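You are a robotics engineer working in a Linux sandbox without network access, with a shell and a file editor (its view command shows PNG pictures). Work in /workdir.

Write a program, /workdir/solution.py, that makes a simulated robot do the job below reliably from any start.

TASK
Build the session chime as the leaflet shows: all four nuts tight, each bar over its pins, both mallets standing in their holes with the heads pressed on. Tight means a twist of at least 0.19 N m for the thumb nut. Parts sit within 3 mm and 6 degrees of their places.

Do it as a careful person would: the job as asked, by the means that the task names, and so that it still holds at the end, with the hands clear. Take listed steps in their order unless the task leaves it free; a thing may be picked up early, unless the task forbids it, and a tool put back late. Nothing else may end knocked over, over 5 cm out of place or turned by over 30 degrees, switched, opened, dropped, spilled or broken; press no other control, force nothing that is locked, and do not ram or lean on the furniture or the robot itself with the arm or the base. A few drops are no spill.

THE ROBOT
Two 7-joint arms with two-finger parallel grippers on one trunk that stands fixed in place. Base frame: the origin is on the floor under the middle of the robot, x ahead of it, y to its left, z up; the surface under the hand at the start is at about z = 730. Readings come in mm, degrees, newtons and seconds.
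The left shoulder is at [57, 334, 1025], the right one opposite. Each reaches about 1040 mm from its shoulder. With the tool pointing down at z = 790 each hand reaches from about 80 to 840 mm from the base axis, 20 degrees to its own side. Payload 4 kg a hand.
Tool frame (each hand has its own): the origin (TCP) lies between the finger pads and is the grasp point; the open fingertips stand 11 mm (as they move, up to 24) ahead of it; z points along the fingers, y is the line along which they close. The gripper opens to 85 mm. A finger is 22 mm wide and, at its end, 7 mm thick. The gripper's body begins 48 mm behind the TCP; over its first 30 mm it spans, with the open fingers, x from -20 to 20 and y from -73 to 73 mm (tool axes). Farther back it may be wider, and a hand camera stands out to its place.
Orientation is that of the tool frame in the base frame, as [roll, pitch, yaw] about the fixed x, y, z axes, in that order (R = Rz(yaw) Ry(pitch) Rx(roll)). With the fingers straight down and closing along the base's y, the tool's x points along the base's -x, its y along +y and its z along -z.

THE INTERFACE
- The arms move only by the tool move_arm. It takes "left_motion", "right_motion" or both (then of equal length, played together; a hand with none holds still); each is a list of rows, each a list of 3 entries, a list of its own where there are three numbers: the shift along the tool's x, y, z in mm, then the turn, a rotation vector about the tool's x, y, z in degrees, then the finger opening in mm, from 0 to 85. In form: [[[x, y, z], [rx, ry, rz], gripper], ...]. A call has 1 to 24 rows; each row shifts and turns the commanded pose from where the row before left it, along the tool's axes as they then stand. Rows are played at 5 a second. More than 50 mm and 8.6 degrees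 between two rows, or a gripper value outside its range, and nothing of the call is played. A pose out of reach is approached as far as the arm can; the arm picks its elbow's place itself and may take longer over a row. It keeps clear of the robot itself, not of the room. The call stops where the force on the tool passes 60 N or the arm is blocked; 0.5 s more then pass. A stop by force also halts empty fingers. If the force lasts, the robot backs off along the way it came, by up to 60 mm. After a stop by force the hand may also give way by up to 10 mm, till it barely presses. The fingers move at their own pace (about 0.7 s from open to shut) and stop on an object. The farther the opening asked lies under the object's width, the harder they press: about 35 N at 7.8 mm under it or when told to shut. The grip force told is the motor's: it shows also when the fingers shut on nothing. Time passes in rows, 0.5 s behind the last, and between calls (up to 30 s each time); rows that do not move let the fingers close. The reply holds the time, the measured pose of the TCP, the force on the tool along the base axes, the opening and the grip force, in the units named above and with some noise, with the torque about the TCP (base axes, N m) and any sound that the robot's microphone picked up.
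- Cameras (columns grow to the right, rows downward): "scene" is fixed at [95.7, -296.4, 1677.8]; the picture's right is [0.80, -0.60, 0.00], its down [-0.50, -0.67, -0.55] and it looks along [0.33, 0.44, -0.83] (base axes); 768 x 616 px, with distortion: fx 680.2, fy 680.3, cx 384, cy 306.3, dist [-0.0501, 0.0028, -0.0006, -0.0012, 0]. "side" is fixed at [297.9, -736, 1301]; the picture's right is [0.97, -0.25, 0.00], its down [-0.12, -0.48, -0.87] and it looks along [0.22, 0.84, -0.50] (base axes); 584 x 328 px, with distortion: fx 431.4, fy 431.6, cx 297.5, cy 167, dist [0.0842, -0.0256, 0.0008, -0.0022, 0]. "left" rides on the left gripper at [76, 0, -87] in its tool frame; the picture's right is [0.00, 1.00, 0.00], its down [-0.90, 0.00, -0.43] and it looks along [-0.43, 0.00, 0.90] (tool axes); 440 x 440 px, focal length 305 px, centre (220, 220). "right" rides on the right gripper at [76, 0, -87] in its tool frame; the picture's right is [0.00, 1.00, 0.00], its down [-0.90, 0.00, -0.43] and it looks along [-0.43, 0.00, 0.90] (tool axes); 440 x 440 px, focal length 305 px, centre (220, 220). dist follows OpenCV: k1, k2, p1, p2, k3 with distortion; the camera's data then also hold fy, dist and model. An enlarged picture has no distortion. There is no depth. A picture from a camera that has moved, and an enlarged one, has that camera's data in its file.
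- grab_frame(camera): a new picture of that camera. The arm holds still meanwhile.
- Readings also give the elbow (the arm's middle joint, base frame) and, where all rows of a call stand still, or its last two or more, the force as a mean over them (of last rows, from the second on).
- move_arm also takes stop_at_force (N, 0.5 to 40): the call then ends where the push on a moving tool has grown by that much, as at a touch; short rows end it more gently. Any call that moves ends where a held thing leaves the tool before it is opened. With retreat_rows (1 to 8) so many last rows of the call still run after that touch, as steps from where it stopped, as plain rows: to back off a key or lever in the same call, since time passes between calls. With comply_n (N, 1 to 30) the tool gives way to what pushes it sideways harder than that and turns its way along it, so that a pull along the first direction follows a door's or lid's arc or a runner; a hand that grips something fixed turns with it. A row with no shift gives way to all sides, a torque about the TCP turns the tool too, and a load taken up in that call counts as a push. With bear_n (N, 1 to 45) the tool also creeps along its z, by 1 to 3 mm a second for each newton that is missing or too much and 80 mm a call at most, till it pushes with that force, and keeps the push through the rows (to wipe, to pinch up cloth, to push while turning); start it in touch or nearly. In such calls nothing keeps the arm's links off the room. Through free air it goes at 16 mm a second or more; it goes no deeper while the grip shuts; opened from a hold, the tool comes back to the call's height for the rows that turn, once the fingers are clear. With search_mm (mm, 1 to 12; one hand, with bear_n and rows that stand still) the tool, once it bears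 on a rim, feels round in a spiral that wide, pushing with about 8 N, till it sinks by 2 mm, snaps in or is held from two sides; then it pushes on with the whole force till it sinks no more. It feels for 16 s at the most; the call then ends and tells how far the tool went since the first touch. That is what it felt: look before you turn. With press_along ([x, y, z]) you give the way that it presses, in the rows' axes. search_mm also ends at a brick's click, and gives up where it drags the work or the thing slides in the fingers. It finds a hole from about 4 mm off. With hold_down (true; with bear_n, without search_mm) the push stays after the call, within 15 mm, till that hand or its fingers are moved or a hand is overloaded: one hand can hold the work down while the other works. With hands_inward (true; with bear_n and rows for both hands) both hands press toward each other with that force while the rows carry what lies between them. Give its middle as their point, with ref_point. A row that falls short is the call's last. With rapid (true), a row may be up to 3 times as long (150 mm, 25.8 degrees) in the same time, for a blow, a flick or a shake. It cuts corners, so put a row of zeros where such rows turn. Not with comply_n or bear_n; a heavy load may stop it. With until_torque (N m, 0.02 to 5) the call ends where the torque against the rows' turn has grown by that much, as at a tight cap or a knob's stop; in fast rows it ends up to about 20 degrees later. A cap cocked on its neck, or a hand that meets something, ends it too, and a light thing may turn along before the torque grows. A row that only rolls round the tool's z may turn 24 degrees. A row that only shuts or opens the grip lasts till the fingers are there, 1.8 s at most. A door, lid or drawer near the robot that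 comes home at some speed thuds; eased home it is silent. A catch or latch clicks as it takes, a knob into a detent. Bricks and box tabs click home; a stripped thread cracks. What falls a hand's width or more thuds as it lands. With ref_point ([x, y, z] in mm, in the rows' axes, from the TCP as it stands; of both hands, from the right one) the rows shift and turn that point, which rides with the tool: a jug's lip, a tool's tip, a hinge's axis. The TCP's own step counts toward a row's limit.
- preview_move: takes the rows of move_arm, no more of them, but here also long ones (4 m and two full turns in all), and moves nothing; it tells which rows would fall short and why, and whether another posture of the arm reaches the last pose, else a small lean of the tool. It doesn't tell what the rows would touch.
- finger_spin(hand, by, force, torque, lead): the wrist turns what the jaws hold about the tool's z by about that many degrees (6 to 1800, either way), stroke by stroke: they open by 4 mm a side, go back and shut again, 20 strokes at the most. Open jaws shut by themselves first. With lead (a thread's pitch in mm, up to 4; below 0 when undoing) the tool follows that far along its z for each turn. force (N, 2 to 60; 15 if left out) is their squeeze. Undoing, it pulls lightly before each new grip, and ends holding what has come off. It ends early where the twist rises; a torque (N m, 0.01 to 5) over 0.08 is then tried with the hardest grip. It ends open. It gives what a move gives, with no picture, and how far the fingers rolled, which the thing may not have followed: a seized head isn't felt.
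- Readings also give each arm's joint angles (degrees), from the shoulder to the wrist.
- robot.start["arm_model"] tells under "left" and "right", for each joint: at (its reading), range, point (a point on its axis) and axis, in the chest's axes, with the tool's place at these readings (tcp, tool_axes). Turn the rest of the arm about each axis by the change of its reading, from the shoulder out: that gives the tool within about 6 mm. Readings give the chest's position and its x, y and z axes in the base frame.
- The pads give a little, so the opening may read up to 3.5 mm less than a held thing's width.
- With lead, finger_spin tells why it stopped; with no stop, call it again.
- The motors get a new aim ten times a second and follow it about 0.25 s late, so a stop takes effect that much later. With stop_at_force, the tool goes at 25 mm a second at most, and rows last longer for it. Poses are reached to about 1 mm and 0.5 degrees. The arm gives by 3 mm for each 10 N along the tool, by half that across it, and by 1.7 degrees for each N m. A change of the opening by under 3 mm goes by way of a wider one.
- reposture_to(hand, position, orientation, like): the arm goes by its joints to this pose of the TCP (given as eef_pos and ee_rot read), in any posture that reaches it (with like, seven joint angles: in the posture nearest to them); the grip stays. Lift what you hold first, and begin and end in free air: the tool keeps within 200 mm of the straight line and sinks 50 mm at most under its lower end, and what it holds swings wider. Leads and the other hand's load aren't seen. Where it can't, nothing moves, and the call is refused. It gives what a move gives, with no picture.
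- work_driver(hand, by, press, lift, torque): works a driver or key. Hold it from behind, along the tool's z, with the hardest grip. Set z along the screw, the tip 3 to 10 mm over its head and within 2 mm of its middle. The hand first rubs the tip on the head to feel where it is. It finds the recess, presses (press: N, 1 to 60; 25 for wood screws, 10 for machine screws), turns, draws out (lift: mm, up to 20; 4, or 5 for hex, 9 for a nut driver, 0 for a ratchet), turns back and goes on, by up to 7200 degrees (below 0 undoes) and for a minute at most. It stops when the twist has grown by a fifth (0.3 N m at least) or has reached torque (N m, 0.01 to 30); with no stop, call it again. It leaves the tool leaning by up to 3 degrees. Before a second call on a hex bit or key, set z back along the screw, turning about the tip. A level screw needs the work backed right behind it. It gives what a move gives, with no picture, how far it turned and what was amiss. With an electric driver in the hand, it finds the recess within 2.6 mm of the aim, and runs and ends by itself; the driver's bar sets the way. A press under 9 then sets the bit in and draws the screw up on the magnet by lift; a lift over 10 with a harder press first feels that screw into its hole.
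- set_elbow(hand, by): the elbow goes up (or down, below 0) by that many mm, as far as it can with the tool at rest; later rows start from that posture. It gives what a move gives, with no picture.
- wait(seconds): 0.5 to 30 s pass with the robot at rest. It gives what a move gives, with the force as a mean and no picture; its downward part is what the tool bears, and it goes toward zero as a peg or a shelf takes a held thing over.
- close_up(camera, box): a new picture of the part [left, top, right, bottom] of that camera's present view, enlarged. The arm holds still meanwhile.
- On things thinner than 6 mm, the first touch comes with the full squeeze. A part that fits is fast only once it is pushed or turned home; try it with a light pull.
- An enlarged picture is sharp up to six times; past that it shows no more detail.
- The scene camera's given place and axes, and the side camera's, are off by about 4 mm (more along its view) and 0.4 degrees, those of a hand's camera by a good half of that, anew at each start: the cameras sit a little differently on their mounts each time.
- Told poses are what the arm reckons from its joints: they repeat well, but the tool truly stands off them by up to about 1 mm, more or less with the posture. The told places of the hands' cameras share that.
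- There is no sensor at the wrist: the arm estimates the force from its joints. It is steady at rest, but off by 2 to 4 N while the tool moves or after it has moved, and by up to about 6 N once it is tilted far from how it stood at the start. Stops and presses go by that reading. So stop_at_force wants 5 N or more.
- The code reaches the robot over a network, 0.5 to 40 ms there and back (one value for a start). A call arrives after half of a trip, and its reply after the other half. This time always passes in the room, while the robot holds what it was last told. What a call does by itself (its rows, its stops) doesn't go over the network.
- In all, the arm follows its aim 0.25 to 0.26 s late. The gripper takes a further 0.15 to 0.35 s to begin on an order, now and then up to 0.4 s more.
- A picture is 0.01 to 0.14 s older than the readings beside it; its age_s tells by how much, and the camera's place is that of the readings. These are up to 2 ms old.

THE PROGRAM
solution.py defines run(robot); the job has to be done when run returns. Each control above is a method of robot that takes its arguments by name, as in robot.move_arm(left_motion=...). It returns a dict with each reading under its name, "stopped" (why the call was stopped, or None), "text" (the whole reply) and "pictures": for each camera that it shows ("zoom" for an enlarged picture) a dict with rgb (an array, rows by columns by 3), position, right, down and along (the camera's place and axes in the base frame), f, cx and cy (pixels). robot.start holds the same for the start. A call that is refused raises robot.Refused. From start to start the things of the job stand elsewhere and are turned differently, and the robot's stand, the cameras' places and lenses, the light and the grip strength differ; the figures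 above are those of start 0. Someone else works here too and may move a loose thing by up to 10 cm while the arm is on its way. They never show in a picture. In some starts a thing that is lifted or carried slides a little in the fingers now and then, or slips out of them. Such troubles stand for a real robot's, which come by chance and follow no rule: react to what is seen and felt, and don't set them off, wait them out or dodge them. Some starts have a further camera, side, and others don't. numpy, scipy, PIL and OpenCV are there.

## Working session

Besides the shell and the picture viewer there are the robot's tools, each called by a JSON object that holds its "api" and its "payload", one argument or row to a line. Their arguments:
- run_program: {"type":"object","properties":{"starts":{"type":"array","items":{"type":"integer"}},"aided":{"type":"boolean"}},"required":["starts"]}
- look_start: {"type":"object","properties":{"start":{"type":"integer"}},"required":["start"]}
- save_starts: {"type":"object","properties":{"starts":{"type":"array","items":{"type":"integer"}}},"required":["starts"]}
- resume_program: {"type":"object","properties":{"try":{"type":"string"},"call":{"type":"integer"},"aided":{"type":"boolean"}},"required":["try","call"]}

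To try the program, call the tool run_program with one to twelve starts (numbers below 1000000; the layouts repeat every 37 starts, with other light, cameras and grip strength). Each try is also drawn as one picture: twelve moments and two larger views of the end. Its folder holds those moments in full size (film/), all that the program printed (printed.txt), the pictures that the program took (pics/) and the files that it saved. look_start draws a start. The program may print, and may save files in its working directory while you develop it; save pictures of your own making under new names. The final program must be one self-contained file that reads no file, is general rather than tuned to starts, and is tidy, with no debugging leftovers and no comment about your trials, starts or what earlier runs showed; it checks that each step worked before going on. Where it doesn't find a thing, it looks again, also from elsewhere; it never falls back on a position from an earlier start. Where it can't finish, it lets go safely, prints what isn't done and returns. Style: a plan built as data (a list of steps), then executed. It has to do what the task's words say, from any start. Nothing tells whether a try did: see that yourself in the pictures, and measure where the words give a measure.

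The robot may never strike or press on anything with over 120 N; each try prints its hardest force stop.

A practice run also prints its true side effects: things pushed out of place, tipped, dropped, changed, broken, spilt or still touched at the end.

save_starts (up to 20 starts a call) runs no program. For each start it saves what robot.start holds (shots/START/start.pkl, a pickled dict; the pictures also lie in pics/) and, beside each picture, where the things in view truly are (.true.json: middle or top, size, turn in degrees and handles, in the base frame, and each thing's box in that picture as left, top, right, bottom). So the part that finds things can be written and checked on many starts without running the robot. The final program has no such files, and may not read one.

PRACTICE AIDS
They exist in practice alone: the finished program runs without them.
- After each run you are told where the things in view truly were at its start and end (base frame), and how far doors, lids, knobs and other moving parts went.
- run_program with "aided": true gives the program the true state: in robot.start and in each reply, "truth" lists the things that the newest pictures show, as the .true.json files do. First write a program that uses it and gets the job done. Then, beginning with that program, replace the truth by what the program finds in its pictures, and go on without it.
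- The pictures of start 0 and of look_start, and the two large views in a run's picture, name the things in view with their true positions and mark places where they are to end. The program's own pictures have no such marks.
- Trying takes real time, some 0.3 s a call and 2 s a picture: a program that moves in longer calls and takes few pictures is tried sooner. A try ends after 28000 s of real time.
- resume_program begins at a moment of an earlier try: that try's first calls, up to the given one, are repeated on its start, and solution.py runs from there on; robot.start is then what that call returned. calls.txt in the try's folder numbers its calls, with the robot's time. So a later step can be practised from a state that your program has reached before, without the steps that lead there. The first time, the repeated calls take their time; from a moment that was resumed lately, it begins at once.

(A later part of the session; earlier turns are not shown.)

```bash
cd /workdir && cat src/d_find.py src/e_plan.py
```

```text
# ---------------------------------------------------------------- finding things

WORK_AREA = (180, 1100, -620, 700)
CELL = 2.0
OPPONENT = np.array([[1 / 3, 1 / 3, 1 / 3], [1, -1, 0], [0.5, 0.5, -1]], np.float32)


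def table_tone(view):
    points = corners(np.arange(220, 950, 8), np.arange(-520, 520, 8), (TABLE,))
    pixels = view.project(points)
    tones = sample(view.tone, pixels)[view.sees(pixels)]
    return np.median(tones if len(tones) > 50 else view.tone.reshape(-1, 3), axis=0)


class Chart:
    """A top view of one level, fused from several pictures."""

    def __init__(self, views, area, level):
        x, y = np.meshgrid(np.arange(*area[:2], CELL), np.arange(*area[2:], CELL))
        self.points, self.origin = np.dstack([x, y, 0 * x + level]), vec(area[0], area[2])
        layers = []
        for view in views:
            pixels = view.project(self.points)
            colour = (sample(view.tone, pixels) - table_tone(view)) @ OPPONENT.T
            layers.append(np.where(view.sees(pixels)[..., None], colour, np.inf))
        layers = np.sort(layers, axis=0)
        count = np.isfinite(layers).sum(0)
        middle = [np.take_along_axis(layers, np.maximum(count - k, 0)[None] // 2, 0)[0] for k in (0, 1)]
        self.seen = count[..., 0] > 0
        self.colour = cv2.GaussianBlur(np.where(count > 0, (middle[0] + middle[1]) / 2, 0), (0, 0), 0.7)
        light, red, yellow = np.moveaxis(self.colour, -1, 0)
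        busy = cv2.blur(np.abs(light - cv2.blur(light, (7, 7))), (5, 5))
        self.odd = (np.hypot(1.5 * red, yellow - 0.14 * light) > 0.17) | (light < -0.95) | (busy > 0.09)

    def bare_round(self, point, radius):
        """The share of bare table on a circle."""
        circle = apply(frame(point), ring(0, 0, 0, radius)[:, :3])
        return sample(np.float32(self.seen & ~self.odd), (circle[:, :2] - self.origin) / CELL).mean()

    def cover(self, mask, points, margin=0.0):
        """Marks the cells within the margin of the points' outline."""
        hull = cv2.convexHull(np.round((points[:, :2] - self.origin) / CELL).astype(np.int32))
        cv2.fillConvexPoly(mask, hull, 1)
        cv2.polylines(mask, [hull], True, 1, max(1, int(2 * margin / CELL)))

    def patches(self, test, length, width, yaws, sides, count):
        """Where an oblong that passes the colour test stands out against its sides: pairs of contrast and pose."""
        like, reach = np.float32(np.clip(test(self.colour), 0, 1)), np.hypot(length, width) // (2 * CELL) + 1
        x, y = np.meshgrid(*[np.arange(-reach, reach + 1) * CELL] * 2)
        best, turn = np.zeros(like.shape, np.float32), np.zeros(like.shape)
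        for yaw in yaws:
            c, s, _ = direction(yaw)
            inside = np.float32((abs(c * x + s * y) < length / 2) & (abs(c * y - s * x) < width / 2))
            mean = cv2.filter2D(like, -1, inside / inside.sum(), borderType=cv2.BORDER_CONSTANT)
            beside = [np.roll(mean, np.round(-1.25 * width / CELL * direction(yaw + side)[:2]).astype(int), (1, 0))
                      for side in sides]
            contrast = mean - np.max(beside, axis=0)
            turn[contrast > best] = yaw
            best = np.maximum(best, contrast)
        places = []
        while len(places) < count and best.max() > 0.04:
            cell = np.unravel_index(best.argmax(), best.shape)
            places.append((float(best[cell]), flat(*self.points[cell], turn[cell])))
            offset = np.abs(apply(inv(places[-1][1]), self.points))
            best[(offset[..., 0] < max(0.6 * length, 20)) & (offset[..., 1] < max(0.6 * width, 20))] = 0
        return places

    def proposals(self, kind, count):
        if kind.round:
            return self.patches(kind.colour, 0.8 * kind.width, 0.8 * kind.width, [0], range(0, 360, 45), count)
        length, width, step = {RAIL: (248, 9, 2), BOX: (372, 123, 5)}.get(kind, (kind.length, kind.width, 7.5))
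        return self.patches(kind.colour, length, width, np.arange(0, 180, step), (-90, 90), count)


def views_of(views, point, count=4):
    """The pictures that show the point largest."""
    showing = [view for view in views if view.sees(view.project(point[None]))[0]]
    return sorted(showing, key=lambda view: -view.scale(point))[:count]


def match(views, kind, pose, reach, step=1.0, hidden=()):
    """Fits a part that rests at a known height, within reach of a guess."""
    turn = 0 if kind.round else min(np.degrees(2 * reach / kind.length), 15)
    pose = sweep(views, kind.edges, pose, (reach, reach, 0, 0, 0, turn), step, hidden)
    return refine(views, kind.edges, pose, (3, 3, 0.7, 0, 0, turn / 2), 1.5 * step, hidden)


def resting_heights(kind):
    """The heights at which the top of such a part may be found."""
    raised = [STICK_FOOT] if kind is STICK else [0, RACK_HEIGHT] if kind in BARS else [0]
    return [TABLE + kind.height + height for height in raised]


def find_box(views):
    """The box's pose; which end is which is left open."""
    fits = []
    for _, place in Chart(views, WORK_AREA, TABLE + BOX_HEIGHT).proposals(BOX, 2):
        for flip in (0, 180):
            near = views_of(views, place[:3, 3], 5)
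            pose = sweep(near, box_edges, place @ flat(0, 0, 0, flip), (60, 28, 0, 0, 0, 8), 4)
            fits.append(match(near, BOX, pose, 8, 2))
    return max(fits, key=lambda fit: fit[1], default=(None, 0))


def find_parts(views, area, wanted, taken):
    """Looks for as many parts of each kind as are wanted, except inside the blocks that are taken."""
    low = Chart(views, area, TABLE + 15)
    sightings = []
    for kind, count in wanted.items():
        chart = Chart(views, area, TABLE + STAND_HEIGHT + 4) if kind is STICK else low
        for contrast, place in chart.proposals(kind, count + (1 if kind in BARS else 12 if kind is STICK else 6)):
            near = views_of(views, place[:3, 3])
            stand = posed(flat(*place[:2, 3], TABLE), block((-20, 20), (-20, 20), (0, STAND_HEIGHT * (kind is STICK))))
            reach, step = (12, 2) if kind is RAIL else (6, 1.5)
            fits = [match(near, kind, flat(*place[:2, 3], top, heading(place[:, 0])), reach, step, stand)
                    for top in resting_heights(kind)]
            pose, share = max(fits, key=lambda fit: fit[1])
            alone = 0.6 + 0.4 * low.bare_round(pose[:3, 3], 29) if kind in (NUT, HEAD) else 1
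            sightings.append((share * alone * contrast ** 0.3, Part(kind, pose)))
    parts = []
    for merit, part in sorted(sightings, key=lambda sighting: -sighting[0]):
        others = np.vstack([taken] + [other.solid for other in parts])
        missing = wanted[part.kind] - sum(other.kind is part.kind for other in parts)
        if merit > 0.3 and missing and gap(posed(part.pose, block((-4, 4), (-4, 4), (-20, 20))), others) > 0:
            parts.append(part)
            part.merit = merit  # dev
    find_parts.all = sightings  # dev
    return parts, low


def find_leaflet(views, chart):
    half, fits = LEAFLET_WIDTH / 2, []
    for _, place in chart.patches(paper, LEAFLET_WIDTH, 40, range(81, 100, 3), [90], 7):
        guess = flat(*apply(place, (0, 20, 0))[:2], TABLE + 4, heading(place[:, 0]) - 90)
        pose = sweep(views, leaflet_edges, guess, (25, 35, 0, 0, 0, 3), 3)
        fits.append(refine(views, leaflet_edges, pose, (5, 5, 1, 0, 0, 2), 4))
    pose, share = max(fits, key=lambda fit: fit[1], default=(None, 0))
    if share < 0.5:
        return NOTHING
    board = block((0, 5), (-half, half), (0, LEAFLET_HEIGHT))
    foot = block((0, 200), (-half, half), (-4, 6))
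    return np.vstack([posed(pose @ frame(R=rot((0, LEAFLET_LEAN, 0))), board), posed(pose, foot)])


def find_clutter(views, chart, known):
    """Blocks round whatever is neither table nor known, and the points of bare table."""
    odd = chart.odd & chart.seen
    explained = np.zeros(odd.shape, np.uint8)
    for points in block_corners(known):
        tall = points[:, 2].max() > TABLE + 200
        seen = [view.on_level(view.project(points), chart.points[0, 0, 2]) for view in views] if tall else []
        for outline_points in [points] + [np.clip(shadow, -3000, 3000) for shadow in seen]:
            chart.cover(explained, outline_points, 16)
    clutter = ndimage.binary_closing(odd, np.ones((3, 3))) & (explained == 0) & (chart.points[..., 0] > 290)
    clutter = ndimage.binary_opening(clutter, np.ones((8, 8)))
    labels, count = ndimage.label(clutter)
    large = np.bincount(labels.ravel()) * CELL ** 2 > 110 ** 2
    blocks, tile = [NOTHING], 16
    for i, k in itertools.product(range(0, odd.shape[0], tile), range(0, odd.shape[1], tile)):
        here = labels[i:i + tile, k:k + tile]
        if here.any():
            points = chart.points[i:i + tile, k:k + tile][here > 0]
            low, high = points.min(0) - 3, points.max(0) + 3
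            blocks.append(block((low[0], high[0]), (low[1], high[1]), (TABLE, TABLE + (330 if large[here.max()] else 105))))
    free = chart.seen & ~ndimage.binary_opening(odd & (explained == 0), np.ones((5, 5)))
    return np.vstack(blocks), chart.points[ndimage.distance_transform_edt(np.pad(free, 1))[1:-1, 1:-1] * CELL > 45]


# ---------------------------------------------------------------- grips

TABLE_TOP = block((150, 1300), (-1000, 1000), (TABLE - 40, TABLE))
TILTS = (5, 9, 13, 17, 22, 28, 34, 40, 46, 52)
TWIST_LIMIT, LIFT, LOOK_OVER = 125.0, 45.0, 60.0


@functools.lru_cache(None)
def hand_solid(opening):
    """The fingertips (the first two blocks), and a little oversize the gripper, camera and wrist."""
    tip, half, knuckle = fingertip(opening), opening / 2, 67 + 0.11 * opening
    fingers = [block(xs, side * (half + vec(0, thickness)), tip - vec(*zs))
               for xs, thickness, zs in (((-11, 11), 7, (0, 9)), ((-11, 11), 14, (9, 38)), ((-16, 16), 33, (35, 56)))
               for side in (-1, 1)]
    return np.vstack(fingers + [block((-23, 23), (-knuckle, knuckle), (-84, min(tip - 54, -42))),
                                block((-66, 50), (-54, 54), (-190, -76)), block((45, 106), (-28, 28), (-125, -62)),
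                                block((40, 112), (-50, 50), (-200, -100)), block((-54, 54), (-54, 54), (-365, -190))])


def backed(tool, distance):
    return tool @ frame((0, 0, -distance))


class Grip:
    """A way to take hold of a part: held is the part's pose in the tool's frame once it is gripped."""

    def __init__(self, arm, part, R, offset=0.0):
        kind, self.arm, self.part = part.kind, arm, part
        yaw, tilt = yaw_and_tilt(R)
        along = np.cross(R[:, 1], part.pose[:3, 2])
        aligned = part.pose[:3, :3] @ rot((0, 0, heading(part.pose[:3, :3].T @ along)))
        turn = heading(part.pose[:3, :3].T @ along)
        skew = 0.0 if kind.round else wrap(turn, 180)
        roll = np.degrees(np.arcsin(abs(R[:, 1] @ part.pose[:3, 2])))
        spare = 18 if kind.round else 9 if abs(skew) < 1 else 16
        self.opening = round(kind.grip / np.cos(np.radians(skew)) + 14 * np.tan(np.radians(abs(skew))) + spare)
        tips = block_corners(hand_solid(kind.grip)[:2]) @ R.T
        lowest, upper = tips[..., 2].min(), tips[..., 2].min(1).max() - 7 * np.sin(np.radians(roll)) * 0
        waist = apply(part.pose, (offset, 0, -kind.waist))
        top = waist[2] + kind.waist
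        floor = TABLE if top - kind.height < TABLE + RACK_HEIGHT + 3 else top - kind.height
        height = max(top - kind.depth - upper, floor + 1.2 + 0.08 * roll - lowest)
        self.bite = top - height - upper
        self.tool = frame(waist + R[:, 2] * (height - waist[2]) / R[2, 2], R)
        gripped = frame(R=aligned) if kind.round else frame(R=part.pose[:3, :3] @ rot((0, 0, skew)))
        self.held = inv(self.tool) @ shifted(gripped, waist - apply(gripped, (offset, 0, -kind.waist)))
        self.relative = inv(part.pose) @ self.tool
        self.roll, self.skew = roll, abs(skew)
        self.cost = (0.5 * np.linalg.norm(tilt) + 1.5 * roll + 0.4 * self.skew + 0.15 * abs(offset)
                     + 3 * max(0, min(kind.depth, 5) - self.bite) + posture_cost(arm, self.tool))


def posture_cost(arm, tool):
    return (0.12 * max(0, abs(arm.twist(tool)) - 45) + 0.25 * max(0, arm.stretch(tool) - ARM_SPAN + 25)
            + 0.03 * max(0, -arm.side * tool[1, 3]))


def within_range(arm, *tools):
    return all(arm.reaches(tool) for tool in tools) and abs(arm.twist(tools[0])) < TWIST_LIMIT


def grips(arm, part):
    """All grips within the arm's range: from straight above, or leaning out toward a far part."""
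    kind, azimuth, axis = part.kind, arm.azimuth(part.pose[:3, 3]), part.pose[:3, 0]
    leaning = [(azimuth + aside, tilt) for tilt in TILTS for aside in (0, -20, 20, -40, 40)]
    level_jaws = [tool_rotation(toward, lean(toward, tilt)) for toward, tilt in leaning]
    if kind.round:
        rotations, offsets = [tool_rotation(azimuth + yaw) for yaw in range(-120, 121, 15)] + level_jaws, [0]
    else:
        lengthwise = azimuth + wrap(heading(axis) - azimuth, 180)
        rotations, offsets = [], (0, -35, 35, -70, 70) if kind is RAIL else (0, -12, 12)
        for toward, tilt in [(0, 0)] + leaning + [(lengthwise, tilt) for tilt in TILTS]:
            z = tool_rotation(0, lean(toward, tilt))[:, 2]
            for y in np.outer((-1, 1), unit(np.cross(z, axis))):
                rotations.append(np.column_stack([np.cross(y, z), y, z]))
        if kind in BARS and part.pose[2, 3] < TABLE + RACK_HEIGHT:
            rotations += [R for R in level_jaws if abs(R[:, 1] @ axis) < 0.78]
    found = [Grip(arm, part, R, offset) for R in rotations if abs(R[2, 1]) < 0.36 for offset in offsets
             if arm.reaches(frame(apply(part.pose, (offset, 0, 0)), R), -25)]
    return [grip for grip in found
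            if grip.bite > 2.8 and within_range(arm, grip.tool, shifted(grip.tool, LIFT * UP),
                                                backed(grip.tool, kind.depth + LOOK_OVER))]


def room(tool, opening, obstacles, standoffs=(0, 25, 60)):
    """The hand's least distance from the obstacles on its way in along its axis."""
    hand = hand_solid(opening)
    return min(min(gap(posed(backed(tool, standoff), hand), obstacles, 10) for standoff in standoffs),
               gap(posed(tool, hand[4:]), TABLE_TOP, 10))


def cheapest(options, extra_cost):
    """The option with the least cost, where the extra part of it is dear to work out; and that cost."""
    best, least = None, np.inf
    for cost, option in sorted(options, key=lambda pair: pair[0]):
        if cost >= least:
            break
        total = cost + extra_cost(option)
        if total < least:
            best, least = option, total
    return best, least


def crowding(distance, least=0.3):
    return np.inf if distance < least else 1.5 * max(0, 8 - distance)


def placing(arm, kind, held, goal, rise, obstacles):
    """The best of the part's equivalent poses at the goal for this hold, and its cost."""
    options = []
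    for turn in range(0, 360, 15 if kind.round else 180):
        pose = goal @ flat(0, 0, 0, turn)
        tool = pose @ inv(held)
        if within_range(arm, tool, shifted(tool, rise * UP), backed(tool, kind.depth + LOOK_OVER)):
            options.append((posture_cost(arm, tool) + 0.01 * abs(arm.twist(tool)), pose))
    return cheapest(options, lambda pose: 0.5 * crowding(room(pose @ inv(held), kind.grip + 5, obstacles), -1))


def aimed(arm, point, distance, yaw, tilt):
    """The tool's pose that shows the point a little above the middle of the hand camera's picture."""
    R = tool_rotation(yaw, tilt)
    camera = frame(R=R) @ arm.told_mount
    return frame(point - distance * camera[:3, :3] @ unit(vec(0, -0.17, 1)) - camera[:3, 3], R)


def drawn_in(arm, tool, height):
    """The pose raised to that height, and drawn toward the shoulder as far as the reach asks."""
    tool = frame((*tool[:2, 3], max(height, tool[2, 3])), tool[:3, :3])
    for _ in range(60):
        if arm.stretch(tool) < ARM_SPAN:
            break
        tool = shifted(tool, -5 * direction(arm.azimuth(tool[:3, 3])))
    return tool


def safe_way(arm, goal, solid, obstacles):
    """Goals that lead up, across and down to the goal, as low as clears the obstacles; and by how much."""
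    start, best = arm.aim, (None, -np.inf)
    clearance = lambda poses, enough: min(gap(posed(pose, solid), obstacles, enough) for pose in poses)
    for rise in (0, 15, 30, 50, 75, 105, 140, 180, 230):
        height = max(start[2, 3], goal[2, 3]) + rise
        up, over = drawn_in(arm, start, height), drawn_in(arm, goal, height)
        ends = clearance(arm.path(start, up, 20) + arm.path(over, goal, 20), 6)
        middle = vec(420, np.clip((up[1, 3] + over[1, 3]) / 2, -250, 250), height)
        for turning in ([], [frame(middle, up[:3, :3]), frame(middle, over[:3, :3])]):
            goals = [up] + turning + [over]
            across = [up] + [pose for a, b in zip(goals, goals[1:]) for pose in arm.path(a, b, 20)]
            margin = min(clearance(across, 16), 16 + 4 * min(ends - 2, 0))
            if margin >= 16:
                return goals + [goal], margin
            if margin > best[1] + 1:
                best = goals + [goal], margin
    return best
```

```bash
cd /workdir && cat src/f_job.py src/dev.py src/x_none.py
```

```text
# ---------------------------------------------------------------- the plan

# seat: the part's pose in the box's frame. entry: how far above it the part meets its pins or hole.
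# hover: the height from which the hand camera sees both the part and its place.
Step = namedtuple("Step", "title kind seat entry hover")


def make_plan(box):
    """The leaflet's steps in their order."""
    def between(a, b, height):
        return flat(*(vec(*a) + b) / 2, height, heading(vec(*b) - a))

    def from_the_left(points):
        return sorted(points, key=lambda point: -apply(box, (*point, 0))[1])

    rails = [between(*STUDS[i:i + 2], RAIL_HEIGHT) for i in (0, 2)]
    pins = [[apply(rail, (PIN_PITCH * i, 0, 0))[:2] for rail in rails] for i in range(-3, 4)]
    holes, stick_top = from_the_left(MALLET_HOLES), STICK_LENGTH - HOLE_DEPTH
    return ([Step(f"rail {i + 1}", RAIL, seat, STUD_HEIGHT, 28) for i, seat in enumerate(rails)]
            + [Step(f"thumb nut {i + 1}", NUT, flat(*stud, RAIL_HEIGHT + NUT_HEIGHT), STUD_HEIGHT - RAIL_HEIGHT, 33)
               for i, stud in enumerate(from_the_left(STUDS))]
            + [Step(bar.name, bar, between(*pair, RAIL_HEIGHT + FELT + BAR_HEIGHT), PIN_HEIGHT - FELT, 26)
               for bar, pair in zip(BARS, pins)]
            + [Step(f"mallet stick {i + 1}", STICK, flat(*hole, stick_top), HOLE_DEPTH, 44)
               for i, hole in enumerate(holes)]
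            + [Step(f"mallet head {i + 1}", HEAD, flat(*hole, stick_top - TENON + HEAD_HEIGHT), TENON, 42)
               for i, hole in enumerate(holes)])


# ---------------------------------------------------------------- the bench: what is where, and getting about

SURVEY = {"left": (380, 120), "right": (-360, -110)}


class Bench:
    def __init__(self, robot):
        self.arms = [Arm(robot, name) for name in ("left", "right")]
        self.views = [View(robot.start["pictures"][arm.name], arm) for arm in self.arms]
        self.box = None
        self.loose, self.fitted = [], {}
        self.fixtures, self.clutter, self.bare = NOTHING, NOTHING, None
        self.load = None

    def fitted_parts(self):
        return [Part(kind, self.box.pose @ pose) for kind, pose in self.fitted.values()]

    def solids(self, without=None):
        things = [self.box] + self.fitted_parts() + self.loose if self.box else []
        return np.vstack([self.fixtures] + [thing.solid for thing in things if thing is not without])

    def rest_pose(self, arm):
        return frame((270, 420 * arm.side, 1100), tool_rotation(0))

    def obstacles(self, arm, without=None):
        other = posed(self.rest_pose(self.arms[arm is self.arms[0]]), hand_solid(85))
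        return np.vstack([self.solids(without), self.clutter, other])

    def park(self, arm):
        if np.linalg.norm(arm.position - self.rest_pose(arm)[:3, 3]) > 15:
            self.move(arm, self.rest_pose(arm))

    def travel(self, arm, goal, opening=None):
        """Takes the hand to the goal, with the other one out of the way."""
        self.park(self.arms[arm is self.arms[0]])
        self.move(arm, goal, opening)

    def move(self, arm, goal, opening=None):
        load = self.load if self.load and self.load.arm is arm else None
        solid = hand_solid(round(max(arm.width, opening or 0)))
        obstacles = self.obstacles(arm)
        if load:
            solid = np.vstack([solid, posed(load.held, load.kind.solid)])
        goals, margin = safe_way(arm, goal, solid, np.vstack([obstacles, TABLE_TOP]))
        trace_way(goals, margin)
        if margin < 0:
            raise Trouble("no free way for the hand")
        arm.go(*goals, opening=opening, step=30 if load else ROW_SHIFT)

    def viewpoint(self, arm, point, distance, twist=0.0):
        """A pose in reach and in the clear from which to see the point, or None."""
        azimuth = arm.azimuth(point)
        for tilt, more in itertools.product((0, 10, 20, 30, 40, 50), (0, 60)):
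            tool = aimed(arm, point, distance + more, azimuth - 22 * arm.side + twist, lean(azimuth, tilt))
            if arm.reaches(tool, 8) and gap(posed(tool, hand_solid(85)), self.obstacles(arm)) > 25:
                return tool
        return None

    def nearest_arm(self, point):
        return min(self.arms, key=lambda arm: np.linalg.norm((point - arm.shoulder)[:2]))

    # Looking round

    def scan(self, shift=0.0):
        """Pictures of the whole table from high above it."""
        for arm in self.arms:
            outer, inner = SURVEY[arm.name]
            for x, y, z, tilt in ((385, outer, 1120, 12), (600, outer, 1100, 32), (600, inner, 1100, 32),
                                  (385, inner, 1120, 12)):
                self.travel(arm, frame((x - shift, y - shift * arm.side, z), tool_rotation(0, lean(0, tilt))))
                self.views.append(arm.look())
                dump(self.views[-1], "survey")

    def box_views(self, arm, twists):
        views = []
        for end, turns in zip((-150, 150), (twists, twists[::-1])):
            for twist in turns:
                tool = self.viewpoint(arm, apply(self.box.pose, (end, 0, 0)), 290, twist)
                if tool is not None:
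                    self.travel(arm, tool, None if self.load else PAD_OPENING)
                    views.append(arm.look(apply(self.box.pose, corners((end - 45, end + 45), (-62, 62), (0,)))))
                    dump(views[-1], "box")
        return views

    def calibrate(self, arm):
        """Corrects the arm's camera and level by the box; returns the box's pose as that arm sees it."""
        views = self.box_views(arm, (-80, 80))
        pads = arm.look(apply(arm.pose, corners((11,), (-28, 28), (-15, 21))), 4)
        dump(pads, "fing")
        fits = []
        for flip in (0, 180):
            pose = sweep(views, box_edges, self.box.pose @ flat(0, 0, 0, flip), (8, 8, 0, 0, 0, 2), 1.5)
            pose = fit_mount(arm, pads, views, pose)
            fits.append((refine(views, box_edges, pose, (1, 1, 1, 0, 0, 0.5))[1], pose, arm.mount_error))
        log("calibration", arm.name, [round(fit[0], 2) for fit in fits])
        share, pose, arm.mount_error = max(fits, key=lambda fit: fit[0])
        if share < 0.35:
            raise Trouble("the box is not where it was seen")
        return pose

    def survey(self):
        self.scan()
        pose, share = find_box(self.views)
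        if share < 0.25:
            self.scan(60)
            pose, share = find_box(self.views)
        if pose is None:
            raise Trouble("the box was not found")
        self.box = Part(BOX, pose)
        self.take_stock()
        for arm in self.arms[::-1]:
            seen = self.calibrate(arm)
            if arm is self.arms[-1]:
                self.box.pose = flat(*seen[:2, 3], TABLE + BOX_HEIGHT, heading(seen[:, 0]))
            self.box.pose[:3, :3] = rot((0, 0, wrap(heading(seen[:, 0]) - heading(self.box.pose[:, 0])) / 2)) @ self.box.pose[:3, :3]
            arm.bias = seen[:3, 3] - self.box.pose[:3, 3]
            arm.pose, arm.aim = shifted(arm.pose, -arm.bias), shifted(arm.aim, -arm.bias)
            log("box", arm.name, show(seen), "bias", arm.bias.round(2))
        self.take_stock()
        if len(self.loose) < sum(KIT.values()):
            self.scan(70)
            self.take_stock()

    def take_stock(self):
        self.loose, chart = find_parts(self.views, WORK_AREA, KIT, self.box.solid)
        self.fixtures = np.vstack([find_leaflet(self.views, chart), supports(self.loose)])
        self.clutter, self.bare = find_clutter(self.views, chart, self.solids())
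        log("stock", [(p.kind.name[:4], *p.pose[:3, 3].round().astype(int).tolist(), round(float(p.merit), 2)) for p in self.loose])

    def search(self, kind, point):
        """Looks for a part that is not where it was: round the point first, then all over the table."""
        views, point = [], vec(*point[:2], TABLE)
        arm = self.nearest_arm(point)
        area = (point[0] - 220, point[0] + 220, point[1] - 220, point[1] + 220)
        for twist in (0, 70, -70):
            tool = self.viewpoint(arm, point, 380, twist)
            if tool is not None:
                self.travel(arm, tool, 85)
                views.append(arm.look())
                dump(views[-1], "search")
            if len(views) > 1 and self.add_found(views, area, kind):
                return
        self.views = views
        self.scan()
        if not self.add_found(self.views, WORK_AREA, kind):
            raise Trouble(f"a {kind.name} was not found")

    def add_found(self, views, area, kind):
        parts, _ = find_parts(views, area, {kind: 1}, self.solids())
        log("search", kind.name, [(show(p.pose), p.merit) for p in parts])
        self.loose += parts
        return bool(parts)

    # The box

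    def chime_edges(self, eye):
        """The edges of the box and its rails, but for those that the fitted parts cover."""
        solids = {title: posed(pose, kind.solid) for title, (kind, pose) in self.fitted.items()}
        models = [(None, box_edges, np.eye(4))]
        models += [(title, kind.edges, pose) for title, (kind, pose) in self.fitted.items() if kind is RAIL]
        edges = []
        for title, model, pose in models:
            rows = model(apply(inv(pose), eye))
            rows[:, :3], rows[:, 3:6] = apply(pose, rows[:, :3]), rows[:, 3:6] @ pose[:3, :3].T
            others = np.vstack([NOTHING] + [solid for name, solid in solids.items() if name != title])
            edges.append(rows[~shaded(rows[:, :3], eye, others)])
        return np.vstack(edges)

    def check_box(self, view, hidden):
        """Updates the box's pose from a close picture; False if the box is not there."""
        model = functools.lru_cache(1)(lambda *eye: self.chime_edges(vec(*eye)))
        edges = lambda eye: model(*np.round(eye / 5) * 5)
        pose, share = refine([view], edges, self.box.pose, (1.2, 1.2, 0.4, 0, 0, 0.15), 2.0, hidden)
        log("box check %.2f" % share, show(inv(self.box.pose) @ pose))
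        if share > 0.35:
            self.box.pose = pose
        return share > 0.35


# ---------------------------------------------------------------- the work

class Load:
    """A part in a hand, with its pose in the tool's frame."""

    def __init__(self, arm, kind, held):
        self.arm, self.kind, self.held = arm, kind, held

    @property
    def pose(self):
        return self.arm.pose @ self.held

    def in_hand(self):
        return self.kind.grip - 5 < self.arm.width < self.kind.grip + 7


NUT_TORQUE, NUT_PITCH, NUT_TURN = 0.28, 1.0, 2170.0


class Builder(Bench):
    def __init__(self, robot):
        super().__init__(robot)
        self.missing = []

    def carry_out(self, step):
        for _ in range(10):
            try:
                while self.missing:
                    self.search(*self.missing.pop())
                self.pick_up(self.choose_grip(step))
                if self.goal_for(self.load, step)[0] is None:
                    self.set_down(step)
                    continue
                self.place(step)
                return True
            except Trouble as trouble:
                note(f"{step.title}: {trouble}")
                self.recover(step)
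        return False

    def recover(self, step):
        if self.load and self.load.in_hand():
            self.set_down(step)
        elif self.load:
            self.missing.append((self.load.kind, self.load.pose[:3, 3]))
            self.load = None

    # Choosing

    def goal_for(self, load, step):
        """The pose in which the load can be put on its seat as it is held, or None; and the cost."""
        if step.kind is NUT and (np.hypot(*load.held[:2, 3]) > 1.5 or angle_between(load.held[:3, 2], -UP) > 3):
            return None, np.inf
        return placing(load.arm, step.kind, load.held, self.box.pose @ step.seat, step.hover, self.obstacles(load.arm))

    def choose_grip(self, step):
        goal = apply(self.box.pose, step.seat[:3, 3])
        options = [(grip.cost + 0.02 * np.linalg.norm(part.pose[:3, 3] - goal), grip)
                   for part in self.loose if part.kind is step.kind for arm in self.arms for grip in grips(arm, part)]
        obstacles = {(id(grip.arm), id(grip.part)): grip for _, grip in options}
        obstacles = {key: self.obstacles(grip.arm, grip.part) for key, grip in obstacles.items()}

        def extra_cost(grip):
            cost = crowding(room(grip.tool, grip.opening, obstacles[id(grip.arm), id(grip.part)]))
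            if cost == np.inf:
                return cost
            direct = self.goal_for(Load(grip.arm, step.kind, grip.held), step)[1]
            return cost + min(direct, np.inf if step.kind is STICK else 45)

        grip, cost = cheapest(options, extra_cost)
        if grip is None:
            raise Trouble(f"no {step.kind.name} can be gripped")
        log("GRIP", step.title, grip.arm.name, show(grip.part.pose), "cost %.0f/%.0f roll %.0f skew %.0f bite %.1f of %d" % (grip.cost, cost, grip.roll, grip.skew, grip.bite, len(options)))
        return grip

    # Picking up

    def sight(self, arm, part, reach):
        """Measures a loose part from close by."""
        view = arm.look(apply(part.pose, part.kind.corners), reach + 5)
        dump(view, "sight", (part.kind.name, part.pose))
        pose, share = match([view], part.kind, part.pose, reach, 1.0, self.solids(part))
        log("sight %.2f" % share, show(inv(part.pose) @ pose))
        if share < 0.45:
            self.loose.remove(part)
            self.missing.append((part.kind, part.pose[:3, 3]))
            arm.go(backed(arm.aim, part.kind.depth + 10))
            raise Trouble(f"the {part.kind.name} is not where it was")
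        part.pose = pose

    def pick_up(self, grip):
        arm, part, kind = grip.arm, grip.part, grip.part.kind
        self.travel(arm, backed(grip.tool, kind.depth + LOOK_OVER), grip.opening)
        self.sight(arm, part, 8)
        standoff = kind.depth + 14
        arm.go(backed(part.pose @ grip.relative, standoff), step=20)
        self.sight(arm, part, 3)
        tool = part.pose @ grip.relative
        arm.settle(backed(tool, standoff), [(0, 0, 20)], 0.45 if kind is NUT else 0.9)
        if arm.feel(standoff * tool[:3, 2], step=3):
            short = (tool[:3, 3] - arm.position) @ tool[:3, 2]
            arm.go(backed(arm.aim, 1.2 if short < 2.5 else standoff))
            if short >= 2.5:
                raise Trouble("the fingers met something on the way in")
        self.sight(arm, part, 2)
        held = inv(arm.pose) @ part.pose @ grip.relative @ grip.held
        arm.grip(0)
        self.loose.remove(part)
        self.load = Load(arm, kind, held)
        if not self.load.in_hand():
            arm.grip(grip.opening)
            arm.go(backed(arm.aim, standoff))
            raise Trouble("the fingers did not close on the part")
        arm.go(shifted(arm.aim, 12 * UP), step=4)
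        arm.go(shifted(arm.aim, (LIFT - 12) * UP), step=15)
        self.measure_load(roll=grip.roll, slide=6 + 0.3 * grip.skew)

    def measure_load(self, also=(), roll=0.0, slide=5.0):
        """Finds how the part lies in the hand now; the picture also shows the given points."""
        load = self.load
        if not load.in_hand():
            raise Trouble("the part slipped out")
        view = load.arm.look(np.vstack([apply(load.pose, load.kind.corners), *also]), 12)
        dump(view, "held", (load.kind.name, load.held))
        edges, turn = load.kind.edges, 0 if load.kind.round else 1.5
        for spans, step in (((slide, 0, 3, 0, 4, 0), 1.0), ((24, 0, 12, 0, 24, 0), 2.5)):
            pose = view.tool @ load.held
            if roll > 2:
                pose = sweep([view], edges, pose, (0, 3, 3, 0, 0, 0), 1.0)
            pose = sweep([view], edges, pose, spans, step)
            pose, share = refine([view], edges, pose, (2, 1, 2, 1.5 + roll, 2, turn), 1.5 * step + roll / 6)
            log("held %.2f" % share, show(inv(view.tool @ load.held) @ pose), "H", show(inv(view.tool) @ pose)[0])
            if share > 0.55:
                load.held = inv(view.tool) @ pose
                return view
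        raise Trouble("cannot tell how the part lies in the hand")

    # Putting down

    def let_go(self):
        arm, kind = self.load.arm, self.load.kind
        self.load = None
        arm.grip(kind.grip + (12 if kind.round else 5))
        arm.go(backed(arm.aim, kind.depth + 8), step=8)
        arm.go(backed(arm.aim, LOOK_OVER - 8), opening=45)

    def set_down(self, step):
        """Puts the load on a bare spot from which it can be taken to its seat with a better grip."""
        load, kind = self.load, self.load.kind
        arm, obstacles = load.arm, self.obstacles(load.arm)
        upright = lambda point, height: frame(point + height * UP, tool_rotation(0))
        goal = apply(self.box.pose, step.seat[:3, 3])
        takers = [other for other in self.arms if other.reaches(upright(goal, 80))] or [self.nearest_arm(goal)]
        spots = self.bare[(np.round(self.bare[:, :2] / CELL) % 15 == 0).all(1)] * (1, 1, 0) + (TABLE + kind.height) * UP
        options = []
        for spot in spots:
            if spot[0] > 290 and any(other.reaches(upright(spot, 90), 25) for other in takers):
                for turn in (0, -30, 30, -60, 60, 90):
                    yaw = heading(load.pose[:, 0]) + arm.azimuth(spot) - arm.azimuth(arm.position) + turn
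                    cost = np.linalg.norm(spot - arm.position) + 0.3 * np.linalg.norm(spot - goal) + abs(turn)
                    options.append((cost, (spot, yaw)))

        def extra_cost(option):
            pose = flat(*option[0], option[1])
            tool = pose @ inv(load.held)
            fine = (within_range(arm, tool, shifted(tool, LIFT * UP)) and gap(posed(pose, kind.solid), obstacles) > 32
                    and all(gap(posed(upright(option[0], 15) @ flat(0, 0, 0, -option[1] + turn), hand_solid(45)), obstacles) > 12
                            for turn in (0, 180))
                    and room(tool, kind.grip + 12, obstacles) > 8
                    and apply(pose, kind.corners)[:, 0].min() > 260)
            return 4 * posture_cost(arm, tool) if fine else np.inf

        option, _ = cheapest(options, extra_cost)
        if option is None:
            raise Trouble("no free spot on the table")
        pose = flat(*option[0], option[1])
        log("SET DOWN", show(pose))
        self.travel(arm, shifted(pose @ inv(load.held), 25 * UP))
        arm.feel(-29 * UP, 6)
        if not load.in_hand():
            raise Trouble("the part slipped out")
        self.loose.append(Part(kind, flat(*load.pose[:2, 3], pose[2, 3], heading(load.pose[:, 0]))))
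        self.let_go()

    def seat_now(self, step, view):
        """The seat's pose as this picture shows it."""
        hidden = posed(self.load.pose, step.kind.solid)
        if step.kind is not HEAD:
            if not self.check_box(view, hidden):
                raise Trouble("the box is not where it was")
            return self.box.pose @ step.seat
        stick = self.box.pose @ step.seat @ frame((0, 0, TENON - HEAD_HEIGHT))
        hidden = np.vstack([hidden, self.box.solid])
        stick = sweep([view], stick_edges, stick, (4, 4, 0, 0, 0, 0), 0.7, hidden)
        stick, share = refine([view], stick_edges, stick, (2, 2, 0.3, 1.2, 1.2, 0), 1.5, hidden)
        log("stick %.2f" % share, show(inv(self.box.pose @ step.seat) @ stick))
        if share < 0.4:
            raise Trouble("the stick is not where it was")
        return frame(apply(stick, (0, 0, -TENON)) + HEAD_HEIGHT * UP, self.box.pose[:3, :3])

    def place(self, step):
        load, kind = self.load, step.kind
        arm = load.arm
        goal = self.goal_for(load, step)[0]
        turned = inv(self.box.pose @ step.seat) @ goal
        self.travel(arm, shifted(goal @ inv(load.held), step.hover * UP))
        for attempt in range(3):
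            place = apply(goal, corners((-20, 20), (-20, 20), (-kind.height - (45 if kind is HEAD else 0),)))
            view = self.measure_load([place])
            goal = self.seat_now(step, view) @ turned
            if self.goal_for(load, step)[0] is None:
                raise Trouble("the part has slid too far in the fingers")
            tool = goal @ inv(load.held)
            arm.settle(shifted(tool, (step.entry + 3) * UP), apply(load.held, kind.mouths))
            if self.insert(step, tool):
                break
            arm.go(shifted(arm.aim, (tool[2, 3] + step.hover - arm.aim[2, 3]) * UP), step=8)
        else:
            raise Trouble("the part does not go onto its seat")
        if kind is NUT:
            self.tighten(arm)
        self.let_go()
        self.inspect(arm, step, goal)

    def insert(self, step, tool):
        """Lowers the part till it rests; True if it went in."""
        arm, kind = self.load.arm, step.kind
        rest = {NUT: step.entry - 2, HEAD: step.entry - 6}.get(kind, 0.0)
        arm.feel((tool[2, 3] + rest - 4 - arm.aim[2, 3]) * UP, step=1.2 if kind in (NUT, HEAD) else 2.0)
        if not self.load.in_hand():
            raise Trouble("the part slipped out")
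        left = arm.position[2] - tool[2, 3] - rest
        log("INSERT left %.1f" % left, (arm.position - tool[:3, 3])[:2].round(2))
        if left > (1.3 if kind is NUT else 3.0):
            return False
        if kind is HEAD:
            arm.feel(-14 * UP, 14, 0.8)
            log("PRESS left %.1f" % (arm.position[2] - tool[2, 3]), "snap" in arm.text)
        return True

    def tighten(self, arm):
        """Runs the nut down till the twist has risen."""
        turned = 0.0
        while turned < 2 * NUT_TURN:
            arm.call("finger_spin", by=900, force=20, torque=NUT_TORQUE, lead=NUT_PITCH)
            turned += abs(arm.reply["fingers rolled"])
            if arm.stopped:
                break
        log("SPIN", turned, arm.stopped)
        arm.opening = arm.width

    def inspect(self, arm, step, goal):
        kind = step.kind
        view = arm.look(apply(goal, kind.corners), 10)
        dump(view, "placed", (kind.name, goal))
        hidden = self.solids()
        pose = sweep([view], kind.edges, goal, (3, 3, 3 if kind.round else 0, 0, 0, 0), 1.0, hidden)
        pose, share = refine([view], kind.edges, pose, (2, 2, 2, 1.5, 1.5, 0 if kind.round else 1), 1.5, hidden)
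        off = inv(goal) @ pose
        log("PLACED", step.title, "%.2f" % share, show(off))
        self.fitted[step.title] = kind, step.seat


def run(robot):
    robot = Counted(robot)
    builder = Builder(robot)
    builder.survey()
    for step in make_plan(builder.box.pose):
        if not builder.carry_out(step):
            note("not done:", step.title)
            break
    for arm in builder.arms:
        builder.park(arm)
    finish(builder)


import pickle, time as _time
_LOG=open('log.txt','w'); _T0=_time.time(); _N=[0]; _EL=[0,0]
def log(*a):
    print(*a,file=_LOG,flush=True)
def note(*a):
    log('NOTE',*a); print(f'#{_N[0]}',*a)
def show(T): return np.round(T[:3,3],1).tolist(),np.round(rotvec(T[:3,:3]),1).tolist()
def trace_way(goals,margin): log('  way',len(goals),'z %.0f margin %.0f'%(goals[0][2,3],margin))
def trace(arm,what):
    y,t=yaw_and_tilt(arm.pose[:3,:3]); _EL[0]=max(_EL[0],arm.elbow[1]); _EL[1]=min(_EL[1],arm.elbow[1])
    heard=[l for l in arm.text.split('\n') if l.startswith('heard')]
    log(f'  #{_N[0]} {arm.name[0]}',np.round(arm.position,1).tolist(),'yaw %.1f tilt %.1f'%(y,np.linalg.norm(t)),'F',arm.force.tolist(),'w',arm.width,'el',np.round(arm.elbow).astype(int).tolist(),'j7 %.0f'%arm.joints[6],what or '',(arm.stopped or '')[:90],*heard)
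class Counted:
    def __init__(s,r):
        s._r=r; s.start=r.start; s.Refused=r.Refused
        if 'truth' in r.start: pickle.dump(r.start['truth'],open('truth.pkl','wb'))
    def __getattr__(s,n):
        f=getattr(s._r,n)
        def g(**k):
            _N[0]+=1
            r=f(**k); s.last=r
            return r
        return g
def dump(view,tag,extra=None):
    pickle.dump(dict(pic=view.picture,tool=view.tool,width=view.opening,hand=view.arm.name,mount=view.arm.told_mount,err=view.arm.mount_error,extra=extra),open(f'v{_N[0]:04d}_{tag}.pkl','wb'))
def finish(b):
    print('fitted',len(b.fitted),'real %.0f s'%(_time.time()-_T0),'cpu %.0f'%_time.process_time(),'elbows',_EL)
```

```bash
cd /workdir && cat mk && ./mk x_none && wc -l solution.py
```

```text
#!/bin/bash
cd /workdir; cat src/[a-w]_*.py src/dev.py src/$1.py > solution.py && python3 -m py_compile solution.py
1590 solution.py
```

{"api": "run_program", "payload": {
  "starts": [0]
}}

```text
start 0: the program ran to its end; ended at 759 s after 225 calls; force stops 0; side effects: none; picture: runs/012_start0/film.png
truly, at the start (base frame, mm): sound box middle [383.0, 40.0, 758.0], turned -102.0 degrees; pin rail middle [666.0, 42.0, 743.0], turned -92.0 degrees; pin rail middle [716.0, 136.0, 743.0], turned -93.0 degrees; red bar middle [462.0, 362.0, 747.0], turned 4.0 degrees; orange bar middle [587.0, 370.0, 747.0], turned 4.0 degrees; yellow bar middle [378.0, 357.0, 747.0], turned 4.0 degrees; green bar middle [629.0, 373.0, 747.0], turned 4.0 degrees; blue bar middle [504.0, 365.0, 747.0], turned 4.0 degrees; purple bar middle [420.0, 359.0, 747.0], turned 4.0 degrees; pink bar middle [551.0, 104.0, 733.0], turned 151.0 degrees; mallet stick middle [621.0, -163.0, 809.0], turned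 78.0 degrees; mallet stick middle [670.0, -174.0, 809.0], turned 78.0 degrees; thumb nut middle [539.0, -206.0, 737.0], turned 94.0 degrees; thumb nut middle [555.0, -115.0, 737.0], turned 7.0 degrees; thumb nut middle [411.0, -203.0, 737.0], turned -123.0 degrees; thumb nut middle [616.0, -37.0, 737.0], turned -112.0 degrees
truly, at the end (base frame, mm): 
#144 thumb nut 3: the right arm did not get there (stopped in row 10 (right hand): the held thing left the tool; the commanded pose is now the measured one)
#151 thumb nut 3: the nut is not where it was
#158 thumb nut 3: the nut is not where it was
#165 thumb nut 3: the nut is not where it was
#174 thumb nut 3: the nut is not where it was
#181 thumb nut 3: the nut is not where it was
#188 thumb nut 3: the nut is not where it was
#197 thumb nut 3: the nut is not where it was
#204 thumb nut 3: the nut is not where it was
#224 not done: thumb nut 3
fitted 4 real 1100 s cpu 48 elbows [np.float64(456.0), np.float64(-377.2)]
```

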